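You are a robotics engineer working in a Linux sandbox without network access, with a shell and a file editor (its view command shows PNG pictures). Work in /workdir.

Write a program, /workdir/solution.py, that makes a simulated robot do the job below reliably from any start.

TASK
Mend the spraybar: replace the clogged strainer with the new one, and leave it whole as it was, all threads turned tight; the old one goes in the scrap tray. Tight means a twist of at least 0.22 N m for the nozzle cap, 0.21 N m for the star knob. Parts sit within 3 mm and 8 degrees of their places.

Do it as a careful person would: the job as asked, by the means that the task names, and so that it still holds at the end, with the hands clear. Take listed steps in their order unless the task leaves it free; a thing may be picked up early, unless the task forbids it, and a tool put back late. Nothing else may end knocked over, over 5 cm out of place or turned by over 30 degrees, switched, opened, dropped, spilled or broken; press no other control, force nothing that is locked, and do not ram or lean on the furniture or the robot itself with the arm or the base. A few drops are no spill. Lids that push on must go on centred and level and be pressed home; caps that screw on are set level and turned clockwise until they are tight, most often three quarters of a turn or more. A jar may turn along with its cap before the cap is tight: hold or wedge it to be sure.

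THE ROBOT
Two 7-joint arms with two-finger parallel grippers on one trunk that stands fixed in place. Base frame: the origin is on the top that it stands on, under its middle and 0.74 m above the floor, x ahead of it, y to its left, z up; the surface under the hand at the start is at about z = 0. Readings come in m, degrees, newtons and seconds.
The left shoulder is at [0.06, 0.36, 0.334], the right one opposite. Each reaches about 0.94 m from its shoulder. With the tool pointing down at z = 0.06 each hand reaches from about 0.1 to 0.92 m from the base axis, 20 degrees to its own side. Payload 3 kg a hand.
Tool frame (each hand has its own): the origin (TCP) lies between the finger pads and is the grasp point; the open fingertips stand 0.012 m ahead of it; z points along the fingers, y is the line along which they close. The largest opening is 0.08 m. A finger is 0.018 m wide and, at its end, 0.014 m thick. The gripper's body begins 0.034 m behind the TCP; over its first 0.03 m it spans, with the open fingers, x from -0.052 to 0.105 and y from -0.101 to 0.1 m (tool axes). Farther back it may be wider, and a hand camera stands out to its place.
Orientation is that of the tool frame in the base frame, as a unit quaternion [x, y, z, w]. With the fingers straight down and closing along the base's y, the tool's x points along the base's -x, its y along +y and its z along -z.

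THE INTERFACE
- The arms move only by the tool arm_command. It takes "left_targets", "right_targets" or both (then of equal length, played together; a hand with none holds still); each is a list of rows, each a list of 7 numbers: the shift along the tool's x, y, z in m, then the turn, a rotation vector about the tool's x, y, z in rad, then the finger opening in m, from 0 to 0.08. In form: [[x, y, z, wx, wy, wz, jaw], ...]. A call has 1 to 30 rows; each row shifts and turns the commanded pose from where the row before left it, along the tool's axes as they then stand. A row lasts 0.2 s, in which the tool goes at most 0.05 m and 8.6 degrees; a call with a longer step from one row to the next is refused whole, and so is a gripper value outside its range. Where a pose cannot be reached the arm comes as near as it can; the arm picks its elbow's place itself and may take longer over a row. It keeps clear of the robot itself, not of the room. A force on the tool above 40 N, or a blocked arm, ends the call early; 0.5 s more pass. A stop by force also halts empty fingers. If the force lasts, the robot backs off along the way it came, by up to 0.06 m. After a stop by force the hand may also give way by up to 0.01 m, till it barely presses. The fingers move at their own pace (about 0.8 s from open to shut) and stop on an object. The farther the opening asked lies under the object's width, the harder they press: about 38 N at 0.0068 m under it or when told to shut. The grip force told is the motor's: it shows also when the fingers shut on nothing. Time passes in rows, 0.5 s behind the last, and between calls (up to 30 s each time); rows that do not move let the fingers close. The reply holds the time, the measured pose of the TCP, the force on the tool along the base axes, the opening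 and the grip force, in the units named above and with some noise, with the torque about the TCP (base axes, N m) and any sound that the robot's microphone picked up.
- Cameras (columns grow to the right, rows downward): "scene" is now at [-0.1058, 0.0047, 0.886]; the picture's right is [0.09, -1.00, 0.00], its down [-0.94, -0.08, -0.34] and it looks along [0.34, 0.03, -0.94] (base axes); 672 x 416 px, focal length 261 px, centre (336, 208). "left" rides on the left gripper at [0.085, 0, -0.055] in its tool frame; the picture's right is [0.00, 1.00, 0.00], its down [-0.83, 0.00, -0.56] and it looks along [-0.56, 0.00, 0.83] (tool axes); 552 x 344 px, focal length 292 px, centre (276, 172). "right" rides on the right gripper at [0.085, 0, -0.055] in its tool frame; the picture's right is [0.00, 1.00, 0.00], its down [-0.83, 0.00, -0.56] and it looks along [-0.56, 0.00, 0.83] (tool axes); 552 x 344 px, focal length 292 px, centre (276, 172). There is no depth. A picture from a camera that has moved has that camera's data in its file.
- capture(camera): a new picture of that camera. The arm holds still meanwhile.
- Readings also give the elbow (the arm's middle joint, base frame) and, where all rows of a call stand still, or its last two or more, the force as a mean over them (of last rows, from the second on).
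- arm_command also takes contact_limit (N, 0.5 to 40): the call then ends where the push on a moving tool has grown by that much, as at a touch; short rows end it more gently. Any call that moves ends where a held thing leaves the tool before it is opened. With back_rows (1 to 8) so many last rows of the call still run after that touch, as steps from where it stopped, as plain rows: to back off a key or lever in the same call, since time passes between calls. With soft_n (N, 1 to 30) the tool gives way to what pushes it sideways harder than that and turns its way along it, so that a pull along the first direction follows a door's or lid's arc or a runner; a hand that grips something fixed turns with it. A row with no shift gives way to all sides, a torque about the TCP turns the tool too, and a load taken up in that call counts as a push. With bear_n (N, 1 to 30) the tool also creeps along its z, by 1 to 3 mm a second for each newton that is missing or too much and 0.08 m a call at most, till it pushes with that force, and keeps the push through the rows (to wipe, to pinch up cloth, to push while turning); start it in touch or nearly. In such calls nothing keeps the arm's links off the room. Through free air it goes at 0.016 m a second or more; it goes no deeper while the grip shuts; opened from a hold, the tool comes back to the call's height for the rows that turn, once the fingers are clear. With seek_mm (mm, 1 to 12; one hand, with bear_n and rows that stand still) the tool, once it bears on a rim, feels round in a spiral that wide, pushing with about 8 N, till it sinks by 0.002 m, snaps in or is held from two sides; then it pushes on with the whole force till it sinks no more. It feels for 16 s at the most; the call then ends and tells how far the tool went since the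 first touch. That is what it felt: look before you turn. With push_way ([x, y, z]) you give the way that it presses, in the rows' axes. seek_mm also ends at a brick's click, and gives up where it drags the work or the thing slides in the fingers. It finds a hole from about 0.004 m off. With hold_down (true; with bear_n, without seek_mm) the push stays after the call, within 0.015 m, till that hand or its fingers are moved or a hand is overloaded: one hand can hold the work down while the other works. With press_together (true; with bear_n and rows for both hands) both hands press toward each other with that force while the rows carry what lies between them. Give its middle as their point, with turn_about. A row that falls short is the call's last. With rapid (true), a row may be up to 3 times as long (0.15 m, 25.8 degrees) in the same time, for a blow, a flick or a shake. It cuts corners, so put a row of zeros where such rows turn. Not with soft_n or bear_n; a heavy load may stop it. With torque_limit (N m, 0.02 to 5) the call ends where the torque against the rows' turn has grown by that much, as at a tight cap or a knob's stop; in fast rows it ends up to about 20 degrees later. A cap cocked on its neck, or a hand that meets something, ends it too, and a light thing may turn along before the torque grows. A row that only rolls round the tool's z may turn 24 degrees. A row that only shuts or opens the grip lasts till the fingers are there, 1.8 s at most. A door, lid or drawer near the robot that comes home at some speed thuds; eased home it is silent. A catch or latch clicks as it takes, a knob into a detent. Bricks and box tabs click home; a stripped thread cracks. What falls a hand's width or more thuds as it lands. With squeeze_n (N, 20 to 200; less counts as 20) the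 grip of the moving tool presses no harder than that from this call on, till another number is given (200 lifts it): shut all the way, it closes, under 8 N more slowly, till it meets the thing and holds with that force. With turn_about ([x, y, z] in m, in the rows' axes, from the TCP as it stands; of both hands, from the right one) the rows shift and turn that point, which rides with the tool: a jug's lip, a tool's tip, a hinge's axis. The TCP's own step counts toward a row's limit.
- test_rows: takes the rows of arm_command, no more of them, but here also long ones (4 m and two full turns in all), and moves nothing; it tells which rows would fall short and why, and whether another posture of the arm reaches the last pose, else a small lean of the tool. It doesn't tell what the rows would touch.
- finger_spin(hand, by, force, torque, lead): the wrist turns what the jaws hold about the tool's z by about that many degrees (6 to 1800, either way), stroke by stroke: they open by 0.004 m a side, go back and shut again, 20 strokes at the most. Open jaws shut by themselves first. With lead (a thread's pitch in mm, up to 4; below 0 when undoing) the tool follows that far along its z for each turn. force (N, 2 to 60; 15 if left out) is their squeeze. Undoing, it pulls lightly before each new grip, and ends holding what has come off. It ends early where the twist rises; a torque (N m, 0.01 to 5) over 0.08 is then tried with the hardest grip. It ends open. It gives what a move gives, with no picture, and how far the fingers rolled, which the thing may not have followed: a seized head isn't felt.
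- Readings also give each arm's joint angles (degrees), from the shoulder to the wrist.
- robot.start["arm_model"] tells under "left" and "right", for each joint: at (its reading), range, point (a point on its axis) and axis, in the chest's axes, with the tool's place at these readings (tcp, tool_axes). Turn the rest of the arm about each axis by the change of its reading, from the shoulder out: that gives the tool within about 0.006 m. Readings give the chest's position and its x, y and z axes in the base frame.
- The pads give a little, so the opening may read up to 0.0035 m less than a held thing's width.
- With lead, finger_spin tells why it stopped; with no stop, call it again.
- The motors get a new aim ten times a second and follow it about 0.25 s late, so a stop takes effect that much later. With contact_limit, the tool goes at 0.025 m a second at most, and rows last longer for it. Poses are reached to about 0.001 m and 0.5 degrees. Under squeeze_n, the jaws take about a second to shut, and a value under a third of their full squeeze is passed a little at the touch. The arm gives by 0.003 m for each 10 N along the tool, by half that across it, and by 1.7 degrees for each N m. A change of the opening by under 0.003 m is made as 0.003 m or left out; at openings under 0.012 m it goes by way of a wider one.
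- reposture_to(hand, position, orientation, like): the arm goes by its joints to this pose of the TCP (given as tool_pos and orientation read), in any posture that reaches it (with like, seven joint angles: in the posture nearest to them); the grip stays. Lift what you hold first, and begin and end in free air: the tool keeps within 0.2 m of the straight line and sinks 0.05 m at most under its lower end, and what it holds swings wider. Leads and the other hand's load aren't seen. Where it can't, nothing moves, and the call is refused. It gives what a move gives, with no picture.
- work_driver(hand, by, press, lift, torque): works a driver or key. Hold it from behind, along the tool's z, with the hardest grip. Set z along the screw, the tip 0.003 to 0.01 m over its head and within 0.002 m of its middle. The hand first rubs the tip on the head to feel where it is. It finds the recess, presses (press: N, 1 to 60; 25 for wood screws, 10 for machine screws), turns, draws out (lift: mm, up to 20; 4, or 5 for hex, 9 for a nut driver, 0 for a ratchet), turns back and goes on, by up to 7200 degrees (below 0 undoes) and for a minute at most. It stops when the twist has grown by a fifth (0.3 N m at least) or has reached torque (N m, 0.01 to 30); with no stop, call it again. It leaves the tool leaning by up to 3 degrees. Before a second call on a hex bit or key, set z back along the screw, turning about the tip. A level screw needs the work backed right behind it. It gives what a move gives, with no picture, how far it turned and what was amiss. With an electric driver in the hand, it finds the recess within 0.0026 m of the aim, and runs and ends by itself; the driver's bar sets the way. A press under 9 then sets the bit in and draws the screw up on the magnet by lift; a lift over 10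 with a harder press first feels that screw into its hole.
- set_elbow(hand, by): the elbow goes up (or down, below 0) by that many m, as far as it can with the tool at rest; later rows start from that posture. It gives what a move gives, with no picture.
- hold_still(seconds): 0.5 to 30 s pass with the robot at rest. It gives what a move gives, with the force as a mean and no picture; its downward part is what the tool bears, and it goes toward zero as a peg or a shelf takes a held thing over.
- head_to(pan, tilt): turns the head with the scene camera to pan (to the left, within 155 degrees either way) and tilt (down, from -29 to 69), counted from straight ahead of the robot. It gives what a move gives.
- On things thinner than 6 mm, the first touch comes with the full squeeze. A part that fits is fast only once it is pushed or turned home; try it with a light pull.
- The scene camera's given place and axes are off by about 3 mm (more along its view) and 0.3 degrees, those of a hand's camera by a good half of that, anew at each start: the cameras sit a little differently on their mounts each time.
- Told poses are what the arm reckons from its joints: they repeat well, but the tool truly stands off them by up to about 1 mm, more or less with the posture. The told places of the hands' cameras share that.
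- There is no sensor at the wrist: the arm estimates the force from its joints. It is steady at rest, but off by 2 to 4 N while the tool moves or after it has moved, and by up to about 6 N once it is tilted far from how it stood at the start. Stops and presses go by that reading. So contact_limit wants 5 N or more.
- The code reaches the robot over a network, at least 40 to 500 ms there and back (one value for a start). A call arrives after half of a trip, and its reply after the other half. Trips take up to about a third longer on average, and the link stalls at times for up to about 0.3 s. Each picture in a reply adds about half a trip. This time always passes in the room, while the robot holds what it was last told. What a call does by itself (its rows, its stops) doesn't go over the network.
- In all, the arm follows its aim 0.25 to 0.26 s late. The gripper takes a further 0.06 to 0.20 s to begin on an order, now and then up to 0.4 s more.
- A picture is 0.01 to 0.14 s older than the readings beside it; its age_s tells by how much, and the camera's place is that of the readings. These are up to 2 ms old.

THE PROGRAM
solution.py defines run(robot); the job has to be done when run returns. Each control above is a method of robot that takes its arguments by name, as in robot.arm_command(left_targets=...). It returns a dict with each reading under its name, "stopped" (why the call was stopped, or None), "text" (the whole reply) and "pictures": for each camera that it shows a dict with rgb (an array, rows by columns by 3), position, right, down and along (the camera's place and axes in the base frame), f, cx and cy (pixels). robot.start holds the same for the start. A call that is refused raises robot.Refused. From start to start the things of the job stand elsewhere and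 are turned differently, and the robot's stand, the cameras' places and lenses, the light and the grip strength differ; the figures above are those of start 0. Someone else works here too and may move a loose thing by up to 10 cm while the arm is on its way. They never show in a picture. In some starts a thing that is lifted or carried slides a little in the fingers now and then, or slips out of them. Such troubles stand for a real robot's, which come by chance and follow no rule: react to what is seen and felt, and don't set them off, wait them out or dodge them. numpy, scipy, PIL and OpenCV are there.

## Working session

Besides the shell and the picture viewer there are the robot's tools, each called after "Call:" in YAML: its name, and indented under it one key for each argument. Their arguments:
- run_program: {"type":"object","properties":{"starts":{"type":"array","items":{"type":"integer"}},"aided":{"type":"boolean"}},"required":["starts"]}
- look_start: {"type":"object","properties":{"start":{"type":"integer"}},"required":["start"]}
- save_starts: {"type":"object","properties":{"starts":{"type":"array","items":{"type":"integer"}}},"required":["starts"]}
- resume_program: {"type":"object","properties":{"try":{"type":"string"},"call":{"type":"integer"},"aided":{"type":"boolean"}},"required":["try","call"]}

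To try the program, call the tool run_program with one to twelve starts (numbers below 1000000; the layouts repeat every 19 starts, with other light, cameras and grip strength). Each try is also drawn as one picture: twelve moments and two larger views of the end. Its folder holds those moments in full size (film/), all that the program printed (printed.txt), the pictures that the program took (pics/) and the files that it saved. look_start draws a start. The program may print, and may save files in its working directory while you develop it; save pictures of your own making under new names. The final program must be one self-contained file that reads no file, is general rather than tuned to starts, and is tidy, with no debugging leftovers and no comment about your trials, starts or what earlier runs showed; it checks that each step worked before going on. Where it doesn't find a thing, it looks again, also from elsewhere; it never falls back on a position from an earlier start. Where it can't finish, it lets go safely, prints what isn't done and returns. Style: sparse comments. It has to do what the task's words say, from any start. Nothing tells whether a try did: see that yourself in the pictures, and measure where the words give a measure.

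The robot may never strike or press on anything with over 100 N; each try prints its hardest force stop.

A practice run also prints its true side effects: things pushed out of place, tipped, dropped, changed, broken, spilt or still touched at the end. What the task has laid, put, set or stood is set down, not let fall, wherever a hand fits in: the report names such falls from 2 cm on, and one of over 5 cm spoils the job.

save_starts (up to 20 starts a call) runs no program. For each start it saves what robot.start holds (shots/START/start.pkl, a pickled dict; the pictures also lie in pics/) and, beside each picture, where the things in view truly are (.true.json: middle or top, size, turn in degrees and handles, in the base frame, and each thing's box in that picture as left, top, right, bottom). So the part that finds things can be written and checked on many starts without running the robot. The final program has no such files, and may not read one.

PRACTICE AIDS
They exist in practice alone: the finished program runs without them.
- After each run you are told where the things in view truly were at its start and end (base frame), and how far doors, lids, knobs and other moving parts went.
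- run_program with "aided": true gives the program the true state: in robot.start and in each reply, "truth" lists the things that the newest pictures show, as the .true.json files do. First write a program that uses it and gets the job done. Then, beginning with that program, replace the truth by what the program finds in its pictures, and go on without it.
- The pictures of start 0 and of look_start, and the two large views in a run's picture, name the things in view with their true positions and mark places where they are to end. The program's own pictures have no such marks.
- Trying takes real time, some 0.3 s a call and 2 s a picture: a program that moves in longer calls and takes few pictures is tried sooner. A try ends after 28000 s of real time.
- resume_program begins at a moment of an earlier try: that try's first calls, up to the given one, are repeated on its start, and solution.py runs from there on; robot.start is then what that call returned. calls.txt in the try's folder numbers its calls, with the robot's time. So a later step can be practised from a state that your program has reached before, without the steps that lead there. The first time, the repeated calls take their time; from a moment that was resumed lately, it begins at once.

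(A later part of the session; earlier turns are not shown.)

```bash
cd /workdir/dev && cat job.py | sed -n 1,520p
```

```text
BENCH = lattice(np.arange(6, 66), np.arange(-72, 73), [0]).reshape(60, -1, 3) * 0.01
SURVEY = {'right': (((0.47, -0.38), 10), ((0.30, -0.03), 25)), 'left': (((0.45, 0.45), 12), ((0.29, 0.22), 27))}
MEETING = np.array([0.42, 0.0, 0.41])
TWIST = 0.4


class Lost(Trouble):
    """The part is not in the hand, or not where it was thought to be."""


def looking_at(point, away, R):
    """Where the TCP is when the hand's camera has the point in the middle of its picture."""
    return point - R @ (CAMERA_AT + away * CAMERA_ALONG)


def tightness(gap, least):
    return np.where(gap < least, np.inf, 3 * np.maximum(0, 1 - gap / 0.02) ** 2)


class Job:
    def __init__(self, robot):
        self.arms = [Arm(robot, 'right'), Arm(robot, 'left')]
        self.room = Room(self.arms)
        self.arm = self.held = self.hold = self.bar = self.bar_axes = None
        self.bare, self.decoys = np.zeros(BENCH.shape[:2], bool), []
        self.knobs = [Part('right knob', KNOB), Part('left knob', KNOB)]
        self.guard, self.cap, self.tip = Part('guard', GUARD), Part('cap', CAP), Part('tip', TIP)
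        self.old, self.new = Part('clogged strainer', CLOGGED), Part('new strainer', STRAINER)
        self.tray, self.block = Part('tray', TRAY), Part('block', BLOCK)
        self.room.parts = [*self.knobs, self.guard, self.cap, self.tip, self.old, self.new, self.tray, self.block]

    # Moving about

    def use(self, arm):
        if arm is not self.arm:
            if self.arm:
                self.home()
                self.arm.posture(PARKED_JOINTS)
            self.arm = arm
            arm.posture(READY_JOINTS)

    def home(self):
        if not self.go(*self.arm.ready):
            self.arm.move(np.maximum(self.arm.p, [-1, -1, 0.3]), contact_limit=15)
        self.arm.posture(READY_JOINTS)

    def way(self, p, R, lift=0.0):
        """Poses that lead to `lift` above (p, R), from where the arm can go on down; or None."""
        arm = self.arm
        points = [HAND, fingers(arm.opening if self.held else arm.jaw)]
        if self.held:
            points.append(self.hold.foot + self.held.skin @ self.hold.axes.T)
        ways = self.room.ways(arm, p + lift * UP, R, np.vstack(points), self.room.prisms(arm, [self.held]),
                              0.018 if self.held else 0.04)
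        return next((poses for poses in islice(ways, 3) if arm.can_follow(poses + [(p, R)])), None)

    def go(self, p, R, lift=0.0, jaw=None):
        """Travels to `lift` above the pose; tells whether it got there."""
        arm = self.arm
        if jaw is not None and not self.held:
            arm.jaw = min(0.08, float(jaw))
        for _ in range(2):
            poses = self.way(p, R, lift)
            if poses is None:
                return False
            arrived = arm.follow(poses)
            self.feel_hold()
            if arrived:
                return True
            arm.move(np.maximum(arm.p, [-1, -1, 0.2]), contact_limit=15)
            if arm.knocks > 3:
                raise Trouble(f'the {arm.name} hand keeps running into something')
            arm.posture(arm.chain.inverse(arm.p, arm.R)[0][0])
        return False

    def go_best(self, p, R, costs, lift=0.0, jaws=0.08):
        """Travels to the cheapest of the poses that an arm gets to; gives its index, or None."""
        for arm in sorted(costs, key=lambda arm: costs[arm].min(initial=np.inf)):
            cost = costs[arm].copy()
            for _ in range(min(14, np.isfinite(cost).sum())):
                k = cost.argmin()
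                self.use(arm)
                if self.go(p[k], R[k], lift, np.broadcast_to(jaws, len(p))[k]):
                    return k
                cost += 0.7 * (swing(R, R[k]) < 12)
                cost[k] = np.inf
        return None

    def rate(self, arm, p, R, points, without=(), least=0.003):
        """A cost for each pose, infinite where the hand doesn't fit or reach."""
        cost = tightness(clearance(p, R, points, self.room.prisms(arm, without)), least)
        cost[p[:, 2] + (R[:, 2] @ HAND.T).min(1) < 0.004] = np.inf
        for at in (p, np.maximum(p, [-1, -1, 0.15])):
            fits = np.isfinite(cost)
            if fits.any():
                cost[fits] += self.room.strain(arm, at[fits], R[fits]) / 2
        return cost + 0.6 * (arm is not self.arm)

    # Looking

    def survey(self):
        for arm in self.arms:
            hub, z = arm.chain.shoulder, np.clip(arm.p[2], 0.30, 0.35)
            out = unit((arm.p - hub) * [1, 1, 0])
            arm.follow([(np.r_[(arm.p - 0.03 * out)[:2], z], arm.R), (np.r_[(hub + 0.37 * out)[:2], 0.34], arm.R)], jaw=0.08)
        self.arms[1].posture(PARKED_JOINTS)
        views = []
        for shift in ((0, 0), (-0.03, 0.1), (-0.03, -0.1)):
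            for arm in self.arms:
                if self.arm:
                    self.arm.posture(PARKED_JOINTS)
                self.arm = arm
                arm.posture(READY_JOINTS)
                for place, tilt in SURVEY[arm.name]:
                    arm.move(looking_at(np.r_[np.add(place, shift), 0], 0.54, facing(0, tilt)), facing(0, tilt))
                    views.append(arm.look())
                arm.posture(READY_JOINTS)
            count, middle, yaw = max(map(find_bar, views), key=lambda found: found[0])
            if count > 3.3:
                break
        else:
            raise Trouble('the spraybar was not found')
        self.set_bar(middle, about_z(yaw))
        for knob, x in zip(self.knobs, STUDS):
            knob.assign(middle + x * self.bar_axes[:, 0], self.bar_axes)
        leaflet = find_leaflet(views, middle, self.bar_axes)
        if leaflet:
            self.room.add_leaflet(*leaflet)
        for part in (self.tray, self.block, self.new):
            self.spot(part, views)
        for view in views:
            pixels = view.project(BENCH)
            self.bare |= view.inside(pixels) & (pixels[..., 1] < 245) & (view.lookup(view.saturation, pixels) < 0.15)

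    def set_bar(self, middle, axes):
        self.bar, self.bar_axes = middle, axes
        self.room.add_bar(middle, axes)
        self.guard.assign(middle, axes)

    def lookalikes(self, part):
        """Solids that may show patches of the part's colour."""
        alike = part.kind.colour in ('gold', 'brown')
        prisms = self.room.prisms(without=[part, self.held] if alike else [*self.room.parts, 'bar', 'necks', 'nozzles'])
        ends = [Prism(self.bar + side * (BENCH_HALF + 2) * self.bar_axes[:, 0], 0.04, self.bar_axes, (2, 4)) for side in (-1, 1)]
        return [prism for prism in prisms if not prism.bottom] + ends + self.decoys

    def spot(self, part, views, within=np.inf):
        """Notes where the part rests, if one of the pictures shows it."""
        if part.kind is GUARD:
            match, foot, axes = find_guard(views[0], GUARD_EDGES[part.overturned], part.foot, part.axes, 0.012)
            found = match > 0.53
        else:
            supports = [] if part.kind.length else [
                other.prism()._replace(top=TRAY_FLOOR) if other is self.tray else other.prism()
                for other in (self.guard, self.tray, self.block) if other.foot is not None]
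            misfit, foot, axes = min((find_resting(view, part, within, self.lookalikes(part), supports) for view in views),
                                     key=lambda found: found[0])
            found = misfit < 1.2
            if found and min(axes[2, 2], part.axes[2, 2]) > 0.95 and not part.kind.length:
                axes = about_z(heading(part.axes[:, 0]))
        if found:
            part.foot, part.axes, part.mounted = foot, axes, False
        return found

    def spot_on_seat(self, part, view):
        """Notes how high the part sits on its seat, if the picture shows it there."""
        kind = part.kind
        above = kind.thread or 0.006
        match, foot, _ = refine(view, part, part.seat + above / 2 * UP, self.bar_axes, self.bar_axes,
                                [0.002, 0.002, above / 2 + 0.005, 0])
        found = match > 0.45 and (kind is GUARD or coloured(view, part, foot, self.bar_axes))
        if found:
            part.foot, part.mounted = np.r_[part.seat[:2], foot[2]], True
            if part.axes[2, 2] < 0.99 or kind is GUARD:
                part.axes = self.bar_axes
        return found

    def spot_guard(self, view, point):
        """Notes how the guard lies, if the picture shows it round the point and pictures from other sides agree."""
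        guard = self.guard
        match, foot, axes = find_guard(view, GUARD_EDGES[False], point * [1, 1, 0], about_z(heading(guard.axes[:, 0])), 0.2)
        if match < 0.2:
            return False
        yaw = self.arm.yaw
        views = [view, *filter(None, (self.view_of(foot, 0.32, yaw + side * YAWS[4:12], (0, 15)) for side in (1, -1)))]
        fits = {overturned: gauge_guard(views, edges, foot, axes) for overturned, edges in GUARD_EDGES.items()}
        overturned = fits[True][0] > fits[False][0]
        match, foot, axes = fits[overturned]
        if match < 0.78:
            return False
        guard.foot, guard.axes, guard.mounted, guard.overturned = foot, axes, False, overturned
        if foot[2] + guard.rise(axes) < 0.008:
            guard.flatten()
        return True

    def view_of(self, point, away, yaws=YAWS, tilts=(0, 15, 30)):
        """A picture of the point from the handiest direction, or None if there is none."""
        turns = lattice(yaws, tilts)
        R = facing(turns[:, 0], turns[:, 1])
        p = looking_at(point, away, R)
        sight = point + np.linspace(0.035 / away, 1, 40)[:, None, None] * (p + R @ CAMERA_AT - point)
        hidden = distance(sight, self.room.prisms(without=[part for part in self.room.parts if not part.mounted])).min(0) < 0.008
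        base = np.where(p[:, 2] > 0.36, np.inf, 2.0 * hidden + 0.5 * (p[:, 2] > 0.3))
        costs = {arm: base + self.rate(arm, p, R, np.vstack([HAND, fingers(0.08)]), least=0.012)
                 + (swing(R, arm.R) / 350 if arm is self.arm else 0.9) for arm in ([self.arm] if self.held else self.arms)}
        return None if self.go_best(p, R, costs) is None else self.arm.look()

    def search(self, part):
        """Looks for a part, from close by its last place first and then farther afield."""
        last = self.bar + 0.2 * self.bar_axes[:, 0] if part.foot is None else part.foot * [1, 1, 0]
        looks = [(last, 0.3, YAWS)] + [(last, 0.33, YAWS[k:k + 4]) for k in range(0, 24, 4)]
        looks += [(self.bar + self.bar_axes @ [x, y, 0], 0.45, YAWS) for y in (0.08, -0.12) for x in (0.3, 0.0, -0.3)]
        by_seat = part.seat is not None and apart(last, part.seat) < 0.03
        for count, (point, away, yaws) in enumerate(looks):
            if by_seat and count in (0, 3):
                view = self.view_of(part.seat + part.kind.height * UP, 0.17, YAWS[count * 4:count * 4 + 12] if count else YAWS)
                if view and self.spot_on_seat(part, view):
                    return
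            view = self.view_of(point, away, yaws)
            within = 0.15 if count < 3 and part.foot is not None else np.inf
            if view and (self.spot_guard(view, point) if part is self.guard else self.spot(part, [view], within)):
                for thing in (self.tray, self.block):
                    self.spot(thing, [view], 0.15)
                return
        raise Trouble(f'the {part.name} was not found')

    def calibrate(self, knob):
        """Finds how the hand's camera sits from pictures of a knob from several sides."""
        arm, top, working = self.arm, knob.foot + KNOB.height * UP, self.arm.told[1]
        views, pixels = [], []
        for offsets in ([0], [-105, -85, -65], [105, 85, 65], [0]):
            R = about_z(offsets) @ working
            p = np.tile(top + (0.024 if views else 0.06) * UP, (len(R), 1))
            cost = self.rate(arm, p, R, HAND, least=0.01) + np.arange(len(R))
            if self.go_best(p, R, {arm: cost}) is not None:
                view = arm.look()
                foot, misfit = find_level(view, knob, top - KNOB.height * UP, 0.02)
                if misfit < 2.0:
                    top = foot + KNOB.height * UP
                    views.append(view)
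                    pixels.append(view.project(top))
        if len(views) < 3:
            return

        def misses(x):
            for view in views:
                view.remount(x[:6])
            seen = [view.project([x[6], x[7], top[2]]) - pixel for view, pixel in zip(views, pixels)]
            return np.r_[np.concatenate(seen) / 0.7, x[:3] / 0.002, x[3:6] / 0.003]
        x = least_squares(misses, np.r_[np.zeros(6), top[:2]], x_scale=0.001, loss='soft_l1').x
        arm.mount = x[:6]
        knob.assign(x[6:], knob.axes)

    # Taking hold

    def placings(self, arm, part, hold, places, yaws):
        """Poses of the tool, and their costs, that put a part so held down at the places; each way of resting in turn."""
        ways = list(rests(part, hold, places[0, 2])) or [(np.inf, facing(0), places[0, 2] + part.kind.grip)]
        cost, lean, z = (np.repeat(column, len(places), 0) for column in zip(*ways))
        R = about_z(np.tile(yaws, len(ways))) @ lean
        p = (np.tile(places, (len(ways), 1)) - R @ hold.foot) * [1, 1, 0] + np.outer(z, UP)
        if part.kind is GUARD and places[0, 2] > 0:
            cost += 4.0 * (R @ hold.axes[:, 0] @ self.bar_axes[:, 0] < 0)
        return p, R, cost + self.rate(arm, p, R, HAND, [part])

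    def goals(self, part, goal):
        """Places, and yaws of the tool there."""
        if goal == 'tray':
            options = lattice([-0.025, 0, 0.025], [-0.015, 0, 0.015], YAWS[::2])
            return self.tray.foot + (options * [1, 1, 0]) @ self.tray.axes.T + TRAY_FLOOR * UP, options[:, 2]
        yaws = heading(self.bar_axes[:, 0]) + (np.array([0.0, 180.0]) if part.kind is GUARD else YAWS)
        return np.tile(part.seat + part.kind.thread * UP, (len(yaws), 1)), yaws

    def onward(self, arm, part, p, R, cost, goal):
        """Adds to the costs of the best grips what it takes to reach the goal with them; the others get infinite."""
        total, known = np.full(len(cost), np.inf), {}
        for k in np.argsort(cost)[:np.isfinite(cost).sum()]:
            hold = clamped(part, part.foot, part.axes, p[k], R[k])
            key = tuple(hold.axes[:, 0 if part.kind is GUARD else 2].round(2))
            if key not in known and cost[k] < total.min() + 1:
                if goal is None:
                    known[key] = min((rest[0] for rest in rests(part, hold, 0.0)), default=np.inf)
                elif goal == 'tray' or hold.lean < part.kind.slant:
                    known[key] = self.placings(arm, part, hold, *self.goals(part, goal))[2].min()
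            total[k] = cost[k] + known.get(key, np.inf)
        return total + 1.5 * (goal == 'seat' and arm is not part.finder)

    def fitting_grips(self, part, tight, failed=()):
        """Poses and openings of the grips that the fingers have room for, and their costs for each arm."""
        p, R, jaw, cost = grips(part, tight)
        cost = cost + sum(2.0 * (swing(R, bad) < 10) for bad in failed)
        prisms, least = self.room.prisms(without=[part]), 0.001 if tight else 0.004
        if not part.mounted:
            cost += tightness(clearance(p, R, fingers(jaw), prisms), least)
        fits = np.flatnonzero(np.isfinite(cost))
        if len(fits) > 600:
            fits = fits[np.argsort(cost[fits] + tightness(clearance(p[fits], R[fits], HAND, prisms), least))[:1500]]
        p, R = p[fits], R[fits]
        return p, R, jaw[fits], {arm: cost[fits] + self.rate(arm, p, R, HAND, [part], least) for arm in self.arms if len(fits)}

    def hover(self, part, goal, failed):
        """Goes over the part; gives the pose and opening for a grip, whether it is tight, and whether it will do for the goal."""
        for tight in (False, True):
            p, R, jaw, costs = self.fitting_grips(part, tight, failed)
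            for aim in dict.fromkeys([None if tight and goal == 'seat' else goal, None]):
                options = {arm: self.onward(arm, part, p, R, cost, aim) for arm, cost in costs.items()}
                k = self.go_best(p, R, options, HOVER, jaw + 0.018 * (not tight))
                if k is not None:
                    return p[k], R[k], jaw[k], tight, aim == goal
        return None

    def prospect(self, part, p, R, goal):
        """What it would cost to take the held part up again for its goal, once it is put down from that pose."""
        part.foot, part.axes = p + R @ self.hold.foot, R @ self.hold.axes
        p, R, _, costs = self.fitting_grips(part, False)
        return min([60.0] + [self.onward(arm, part, p, R, cost, aim).min() + 6 * (aim is None)
                             for arm, cost in costs.items() for aim in (goal, None)])

    def take(self, part, goal, wanted):
        """Grips a part and lifts it clear; tells whether this grip will do for the goal."""
        if part.mounted and part.kind.thread:
            self.unscrew(part)
            return goal is None
        failed, searched = [], False
        for _ in range(14):
            if part.foot is None:
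                self.search(part)
            grip = self.hover(part, goal, failed)
            if grip is None:
                self.make_room(part, wanted)
                continue
            (p, R, jaw, tight, direct), arm, foot, axes = grip, self.arm, part.foot, part.axes
            seen = part.mounted or self.spot(part, [arm.look()], 0.15)
            if not (seen or searched):
                self.search(part)
                searched = True
            elif np.linalg.norm(part.foot - foot) < 0.004 and swing(part.axes, axes) < 9:
                change = about_z(heading((part.axes @ axes.T)[:, 0]))
                if self.grip(part, part.foot + change @ (p - foot), change @ R, jaw):
                    if tight or not part.standing:
                        self.look_at_hold((0.003, 0.0015, 0.005, 12))
                    return direct
                failed.append(R)
                searched = False
                if not seen and len(failed) > 1:
                    self.decoys.append(part.prism())
                if part.mounted or not seen:
                    self.search(part)
        raise Trouble(f'could not grip the {part.name}')

    def grip(self, part, p, R, jaw):
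        """Goes down and shuts the fingers; tells whether they hold the part."""
        arm = self.arm
        arm.move(p + HOVER / 2 * arm.back, R, jaw=jaw)
        if arm.move(p, step=0.004, contact_limit=12):
            arm.settle(p, R)
            arm.move(p, jaw=0.0, squeeze_n=40 if part.kind is GUARD else 25)
            if arm.opening > 0.75 * (part.kind.width if part.standing else min(part.kind.width, part.kind.height)):
                self.grasped(part, clamped(part, part.foot, part.axes, arm.p, arm.R))
                return True
            arm.move(p, jaw=jaw)
        arm.withdraw()
        return False

    def make_room(self, part, wanted):
        """Moves a part that has been put down close by out of the way, or else the part itself."""
        others = [other for other in (*self.knobs, self.guard, self.cap, self.tip, self.new)
                  if other is not part and other.foot is not None and not other.mounted]
        gaps = [distance(part.middle * [1, 1, 0], [other.prism()]) for other in others]
        if not wanted and min(gaps, default=1) < 0.05:
            with suppress(Trouble):
                return self.bring(others[np.argmin(gaps)], None, wanted=part)
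        if self.held or part.mounted or not self.drag(part):
            raise Trouble(f'no hand fits at the {part.name}')

    def drag(self, part):
        """Draws a part into the open with a fingertip on its top; tells whether a hand got there."""
        moves = np.vstack([circle(length, 0.0, 16) for length in (0.06, 0.03)])
        skin = part.foot + part.skin @ part.axes.T
        gaps = distance(skin + np.linspace(0.1, 1, 10)[:, None, None, None] * moves[:, None], self.room.prisms(without=[part]))
        rolling = np.linalg.norm(np.cross(moves, part.axes[:, 2]), axis=1) * (not part.standing)
        merit = (gaps[-1].min(1) + gaps[-1].mean(1)) / 2 - 0.5 * (gaps == 0).mean((0, 2)) - 0.5 * rolling
        p, R, jaw, cost = touches(part)
        points = np.concatenate([np.tile(HAND, (len(p), 1, 1)), fingers(jaw)], 1)
        start = {arm: cost + self.rate(arm, p, R, points, [part], 0.002) for arm in self.arms}
        for move in moves[np.argsort(-merit)[:12]]:
            costs = {arm: cost.copy() for arm, cost in start.items()}
            for arm, cost in costs.items():
                for share in np.linspace(1, 0.25, 4):
                    fits = np.flatnonzero(np.isfinite(cost))
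                    cost[fits] += self.rate(arm, p[fits] + share * move, R[fits], points[fits], [part], 0.002) / 4
            k = self.go_best(p, R, costs, 0.015, jaw)
            if k is not None:
                arm = self.arm
                arm.move(p[k] - 0.004 * UP, step=0.002, contact_limit=8)
                arm.follow([(arm.p - 0.0015 * UP + share * move, R[k]) for share in (0, 1)], step=0.005, contact_limit=20)
                part.foot = part.foot + (arm.p - p[k]) * [1, 1, 0]
                arm.withdraw()
                self.search(part)
                return True
        return False

    def grasped(self, part, hold):
        self.held, self.hold = part, hold
        height = self.held_pose()[0][2]
        rise = part.kind.seat + part.kind.entry - height if height > 0.04 else 0.006
        part.mounted = False
        self.arm.shift((max(rise, 0.006) + 0.008) * UP, step=0.008)
        self.feel_hold()

    def held_pose(self):
        return self.arm.p + self.arm.R @ self.hold.foot, self.arm.R @ self.hold.axes

    def feel_hold(self):
        part = self.held
        if part and ('left the tool' in self.arm.reply['text'] or self.arm.opening < 0.5 * min(part.kind.width, part.kind.height)):
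            part.foot, part.axes = self.held_pose()
            part.flatten()
            self.held = None
            raise Lost(f'the {part.name} slipped out')

    def look_at_hold(self, leeway=(0.0015, 0.0015, 0.012, 6)):
        """Notes how the held part has slid and swung in the fingers."""
        arm, part = self.arm, self.held
        across = unit(np.cross(UP, arm.R[:, 1]))
        frame = np.array([across, arm.R[:, 1], np.cross(across, arm.R[:, 1])]).T
        before = self.held_pose()
        match, foot, axes = refine(arm.look(), part, *before, frame, np.multiply(leeway, [1, 1, 1, 0.5 if part.kind is GUARD else 1]))
        if match > 0.45:
            if swing(axes, before[1]) < (1 if part.kind is GUARD else 4):
                foot, axes = foot + (axes - before[1])[:, 2] * part.kind.height / 2, before[1]
            self.hold = clamped(part, foot, axes, arm.p, arm.R)

    def turn_over(self, part):
        """Passes the held guard to the other hand, which takes it from its far side."""
        giver = self.arm
        taker = self.arms[giver is self.arms[0]]
        self.home()
        taker.posture(READY_JOINTS)
        R = {arm: about_x(-90 * arm.chain.side) @ facing(0) for arm in self.arms}
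        arrived = giver.move(MEETING, R[giver], step=0.02)
        self.feel_hold()
        self.look_at_hold()
        foot, axes = self.held_pose()
        foot, axes = foot + GUARD.height * axes[:, 2], axes @ about_x(180)
        p = foot + GUARD.grip * axes[:, 2] + (giver.p[0] - foot[0] - 0.028) * axes[:, 0] / axes[0, 0]
        if arrived and taker.move(p + 0.05 * axes[:, 2], R[taker], step=0.02, jaw=0.075) and taker.move(p, step=0.004, contact_limit=10):
            taker.settle(p, R[taker])
            taker.move(p, jaw=0.0, squeeze_n=40)
            if abs(taker.opening - GUARD.width) < 0.004:
                giver.move(giver.told[0], jaw=0.075)
                giver, taker = taker, giver
                self.arm, self.hold, part.overturned = giver, clamped(part, foot, axes, giver.p, giver.R), False
        taker.move(taker.told[0], jaw=0.075)
        taker.shift(-0.06 * taker.R[:, 2], step=0.01)
        for arm in (taker, giver):
            arm.move(*arm.ready, step=0.02)
        taker.posture(PARKED_JOINTS)
        self.feel_hold()
        giver.posture(READY_JOINTS)

    # Setting down

    def lower(self, part, place, yaw):
        """Lowers the held part onto the place beneath it; tells how far above that it has stopped."""
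        arm = self.arm
        self.look_at_hold()
        p, R, _ = self.placings(arm, part, self.hold, place[None], [yaw])
        p, R = min(zip(p, R), key=lambda pose: swing(pose[1], arm.R))
        arm.settle(np.r_[p[:2], max(arm.told[0][2], p[2] + 0.005)], R)
        if arm.move(p + 0.004 * UP, step=0.0025, contact_limit=8):
            arm.move(p - 0.006 * UP, step=0.0012, contact_limit=8)
        self.feel_hold()
        return arm.p[2] - p[2]

    def let_go(self):
        arm, part = self.arm, self.held
        part.foot, part.axes = self.held_pose()
        self.held, arm.told = None, (arm.p, arm.R)
        arm.move(arm.p, jaw=arm.opening + 0.013)

    def set_down(self, part, place, yaw):
        """Tells whether the place was free and bore the part."""
        if not -0.005 < self.lower(part, place, yaw) < 0.012:
            self.arm.shift(0.02 * UP, step=0.008)
            return False
        self.let_go()
        self.arm.withdraw()
        if part is self.guard:
            part.flatten()
        if not self.spot(part, [self.arm.look()], 0.1):
            self.search(part)
        return True

    def free_places(self, part, wanted, relay):
        """Places for the held part on bare bench, well apart from the rest, with yaws of the tool and costs."""
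        places = BENCH[::2, ::2].reshape(-1, 3)
        places = places[np.abs(apart(places, self.arm.chain.shoulder) - 0.5) < 0.27]
        turns = wrap(YAWS[::2])
        yaws = self.arm.yaw + turns
        shape = part.skin[::2] if part.kind is GUARD else circle(part.kind.radius + 0.005, 0.0, 8)
        points = places[:, None, None] + shape @ about_z(yaws).transpose(0, 2, 1)
        cells = np.rint((points - BENCH[0, 0])[..., :2] / 0.01).astype(int).clip(0, np.array(self.bare.shape) - 1)
        room = distance(points, self.room.prisms(without=[part]), 0.07).min(2)
        loose = [other for other in self.room.parts if other is not part and other.foot is not None and not other.mounted]
        inland = np.abs((places - self.bar) @ self.bar_axes[:, 0]) < BENCH_HALF - 0.2
        good = self.bare[cells[..., 0], cells[..., 1]].all(2) & (room > 0.02) & inland[:, None]
        for other in loose:
            good &= distance(points, [other.prism()]).min(2) > (0.09 if other in (self.new, wanted) else 0.04)
        cost = 6 * apart(places, self.arm.p if relay or part.seat is None else part.seat)[:, None] + 14 * (0.07 - room)
        cost = np.where(good, cost + np.abs(turns) / (60 if part.kind is GUARD else 600), np.inf)
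        best = np.argsort(cost.min(1))[:good.any(1).sum()]
        best = np.r_[best[:150], best[150::6]]
        places, yaws, cost = np.repeat(places[best], len(yaws), 0), np.tile(yaws, len(best)), cost[best]
        if relay and len(best):
            regrips = [self.rate(arm, places + part.kind.grip * UP, facing(yaws), HAND, [part], 0.006) + 0.5 * (arm is not part.finder)
                       for arm in self.arms]
            cost += np.min(regrips, 0).reshape(cost.shape).min(1, keepdims=True)
```

```bash
cd /workdir/dev && cat job.py | sed -n 520,800p
```

```text
            cost += np.min(regrips, 0).reshape(cost.shape).min(1, keepdims=True)
        return places, yaws, cost.ravel()

    def park(self, part, wanted=None, relay=None):
        """Puts the held part down on the bench, away from the wanted one; on a relay to a goal, where a better grip can be had."""
        places, yaws, cost = self.free_places(part, wanted, relay)
        if len(places):
            p, R, strain = self.placings(self.arm, part, self.hold, places, yaws)
            at = np.arange(len(p)) % len(places)
            cost, options = cost[at] + strain, []
            for _ in range(40):
                k = cost.argmin()
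                if np.isinf(cost[k]) or len(options) == 6:
                    break
                poses = self.way(p[k], R[k], 0.016)
                if poses:
                    after = self.prospect(part, p[k], R[k], relay) if relay else 0.0
                    options.append((cost[k] + after + 8 * max(point[2] for point, _ in poses), k))
                cost[(apart(places, places[at[k]])[at] < 0.07) & ((swing(R, R[k]) < 70) | bool(poses))] = np.inf
            for _, k in sorted(options):
                if self.go(p[k], R[k], 0.016) and self.set_down(part, places[at[k]], yaws[at[k]]):
                    return
        raise Trouble(f'no room for the {part.name}')

    def in_tray(self, part):
        floor = self.tray.prism()
        return distance(part.middle * [1, 1, 0], [floor._replace(half=np.subtract(floor.half, 0.005))]) == 0

    def discard(self, part):
        """Sets the held part down in the tray; tells whether it has."""
        for _ in range(3):
            places, yaws = self.goals(part, 'tray')
            p, R, cost = self.placings(self.arm, part, self.hold, places, yaws)
            k = self.go_best(p, R, {self.arm: cost + 15 * np.resize(apart(places, self.tray.foot), len(p))}, 0.06)
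            if k is None:
                return False
            expected = self.tray.foot
            if not self.spot(self.tray, [self.arm.look()], 0.15):
                self.search(self.tray)
            elif apart(self.tray.foot, expected) < 0.01:
                self.arm.move(p[k] + 0.016 * UP, step=0.015)
                self.feel_hold()
                return self.set_down(part, places[k % len(places)], yaws[k % len(places)])
        return False

    def seat(self, part):
        """Lowers the held part into its place on the bar, feeling for the way in if it catches; tells whether it is in."""
        arm, kind = self.arm, part.kind
        places, yaws = self.goals(part, 'seat')
        p, R, cost = self.placings(arm, part, self.hold, places, yaws)
        lift = kind.entry - kind.thread + 0.014
        k = self.go_best(p, R, {arm: cost + 0.3 * np.abs(R[:, :, 0] @ self.bar_axes[:, 0]) + swing(R, arm.R) / 1000}, lift)
        if k is None:
            return False

        def caught():
            self.look_at_hold()
            return self.held_pose()[0][2] > places[k, 2] + kind.short
        if self.lower(part, places[k], yaws[k]) > kind.short and caught():
            arm.follow([arm.told], rest=2, bear_n=8, seek_mm=4, push_way=(arm.told[1].T @ -UP).tolist())
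            arm.told = arm.p, arm.R
            self.feel_hold()
            if caught() and kind is not KNOB:
                arm.shift(lift * UP, step=0.008)
                return False
        part.mounted = True
        return True

    def bring(self, part, goal, wanted=None):
        """Takes a part to its goal: 'seat', 'tray', or None for a free place on the bench."""
        for _ in range(14):
            try:
                direct = self.take(part, goal, wanted)
                if goal is None:
                    return self.park(part, wanted)
                if direct and part.overturned:
                    self.turn_over(part)
                if not (direct and not part.overturned and (self.seat(part) if goal == 'seat' else self.discard(part))):
                    self.park(part, relay=goal)
            except Lost as trouble:
                print(trouble)
                self.arm.move(np.maximum(self.arm.p + 0.03 * UP, [-1, -1, 0.1]), jaw=0.08, step=0.02)
                self.search(part)
                if goal is None and part.foot[2] < (0 if part is self.guard else part.rise(part.axes)) + 0.002:
                    return None
                if part is self.cap and goal and not part.mounted and not self.is_home(self.tip):
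                    self.fit(self.tip)
                if goal == 'tray':
                    continue
            if part.mounted if goal == 'seat' else goal == 'tray' and self.in_tray(part):
                return None
        raise Trouble(f'could not bring the {part.name} to its place')

    # Threads

    def upright_over(self, part, lift):
        """Brings the handiest arm, fingers down and open, over the part's seat, turned so that the wrist has room to roll."""
        R = facing(heading(self.bar_axes[:, 0]) + YAWS)
        p = np.tile(part.foot + part.kind.grip * UP, (len(R), 1))
        costs = {}
        for arm in self.arms:
            cost = self.rate(arm, p, R, HAND, [part])
            costs[arm] = cost + sum(np.roll(cost.clip(0, 5), k) for k in range(-3, 4)) / 3
            costs[arm] -= 2.0 * (arm is part.finder or (part.kind is KNOB and arm.mount is None))
        if self.go_best(p, R, costs, lift) is None:
            raise Trouble(f'the {part.name} is out of reach')

    def straddle(self, part):
        """Puts the open fingers round a threaded part on the bar, on its axis."""
        kind = part.kind
        self.upright_over(part, 0.06 if kind is KNOB else 0.03)
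        arm, R = self.arm, self.arm.told[1]
        if part.finder is None:
            part.finder = arm
            if arm.mount is None and kind is KNOB:
                self.calibrate(part)
            else:
                for lift in (0.06, 0.026) if kind is KNOB else (0.03,):
                    self.go(part.seat + kind.grip * UP, R, lift)
                    place, misfit = find_level(arm.look(), part, part.seat, 0.02 if kind is KNOB else 0.008)
                    if misfit < 2:
                        part.assign(place, part.axes)
        self.go(part.foot + kind.grip * UP, R, 0.026, kind.width + 0.016)
        arm.settle(part.foot + kind.grip * UP, R)

    def screw(self, part, way, until, **options):
        """Turns a part up (-1) or down (1) its thread, keeping the hand on its axis; tells whether it came to the end."""
        arm, kind = self.arm, part.kind
        gone = 0.0
        while gone < 2.2 * kind.thread:
            reply = arm.spin(by=way * 1080, lead=way * kind.pitch, **options)
            if until in reply['text']:
                return True
            gone += max(abs(reply['fingers rolled']), 180) / 360 * kind.pitch / 1000
            height = min(gone, kind.thread) if way < 0 else max(kind.thread - gone, 0.002)
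            arm.settle(part.seat + (kind.grip + height) * UP, facing(arm.yaw))
        return False

    def unscrew(self, part):
        self.straddle(part)
        arm = self.arm
        if not self.screw(part, -1, 'come off', force=30, torque=1.0):
            raise Trouble(f'the {part.name} does not come off')
        self.grasped(part, clamped(part, arm.p - part.kind.grip * UP, part.axes, arm.p, arm.R))

    def tighten(self, part):
        """Tells whether the twist rose to the torque."""
        if self.hold.lean > 3 or abs(self.hold.foot[2] - part.kind.grip) > 0.004:
            self.let_go()
            part.foot = np.r_[part.seat[:2], part.foot[2]]
            self.arm.withdraw()
        if not self.held:
            self.straddle(part)
        self.held = None
        return self.screw(part, 1, 'torque asked', force=25, torque=TWIST)

    # The job

    def find_clogged(self):
        for x in (0.0, 0.08, -0.08):
            view = self.view_of(self.bar + self.bar_axes @ [x, 0, 0.05], 0.3)
            if view:
                tag = (view.on_level(np.argwhere(view.mask('orange'))[:, ::-1], 0.048) - self.bar) @ self.bar_axes
                along = tag[(np.abs(tag[:, 1]) < 0.035), 0]
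                votes = (np.abs(along[:, None] - NOZZLES) < 0.04).sum(0)
                if votes.max() > 40 and votes.max() > 0.7 * votes.sum():
                    if self.new.foot is None:
                        self.spot(self.new, [view])
                    return NOZZLES[votes.argmax()]
        raise Trouble('the tag on the clogged nozzle was not found')

    def remove_guard(self):
        right, left = (knob.seat * [1, 1, 0] for knob in self.knobs)
        self.set_bar((left + right) / 2, about_z(heading(left - right)))
        self.bring(self.guard, None)
        self.guard.finder = self.arm

    def remove_cap(self):
        x = self.find_clogged()
        self.room.add_bar(self.bar, self.bar_axes, opened=x)
        for part in (self.cap, self.tip, self.old):
            part.assign(self.bar + x * self.bar_axes[:, 0], self.bar_axes)
        self.bring(self.cap, None)
        for part in (self.tip, self.old, self.new):
            part.assign(self.cap.seat, self.bar_axes, mounted=part is not self.new)
            part.finder = self.cap.finder

    def discard_old(self):
        if self.tray.foot is None:
            self.search(self.tray)
        try:
            self.bring(self.old, 'tray')
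        except Trouble:
            if self.held or not self.in_tray(self.old):
                raise

    def is_home(self, part):
        """Looks, twice if need be, whether the part is all the way down on its seat."""
        for view in (self.arm.look, partial(self.view_of, part.seat + part.kind.height * UP, 0.16, tilts=(0,))):
            view = view()
            if view and self.spot_on_seat(part, view) and part.foot[2] < part.seat[2] + 0.003:
                part.foot = part.seat
                return True
        self.search(part)
        return part.mounted and part.foot[2] < part.seat[2] + 0.003

    def fit(self, part):
        """Puts a part back on the bar and makes sure that it is home, and tight if it has a thread."""
        for _ in range(4):
            self.bring(part, 'seat')
            tight = self.tighten(part) if part.kind.thread else True
            if self.held:
                self.let_go()
            self.arm.move(np.maximum(self.arm.told[0], [-1, -1, part.seat[2] + part.kind.grip + HOVER]), step=0.012)
            if self.is_home(part) and tight:
                return
        raise Trouble(f'the {part.name} does not go home')

    def steps(self):
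        return [('find the spraybar', self.survey),
                *((f'take off the {knob.name}', partial(self.bring, knob, None)) for knob in self.knobs),
                ('take off the guard', self.remove_guard),
                ('take off the cap', self.remove_cap),
                ('take out the tip', partial(self.bring, self.tip, None)),
                ('put the clogged strainer in the tray', self.discard_old),
                *((f'fit the {part.name}', partial(self.fit, part))
                  for part in (self.new, self.tip, self.cap, self.guard, *self.knobs[::-1]))]

    def stand_down(self):
        """Puts down whatever is in the hand and moves clear."""
        with suppress(Trouble):
            if self.held:
                self.park(self.held)
        if self.held:
            self.arm.move(self.arm.p * [1, 1, 0], step=0.004, contact_limit=8)
            self.let_go()
            self.arm.withdraw()
        if self.arm:
            self.home()


def run(robot):
    job = Job(robot)
    steps = job.steps()
    try:
        while steps:
            steps[0][1]()
            steps.pop(0)
    except (Trouble, robot.Refused) as trouble:
        print(f'Stopped: {trouble}. Not done:', '; '.join(name for name, _ in steps))
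    with suppress(Trouble, robot.Refused):
        job.stand_down()
```

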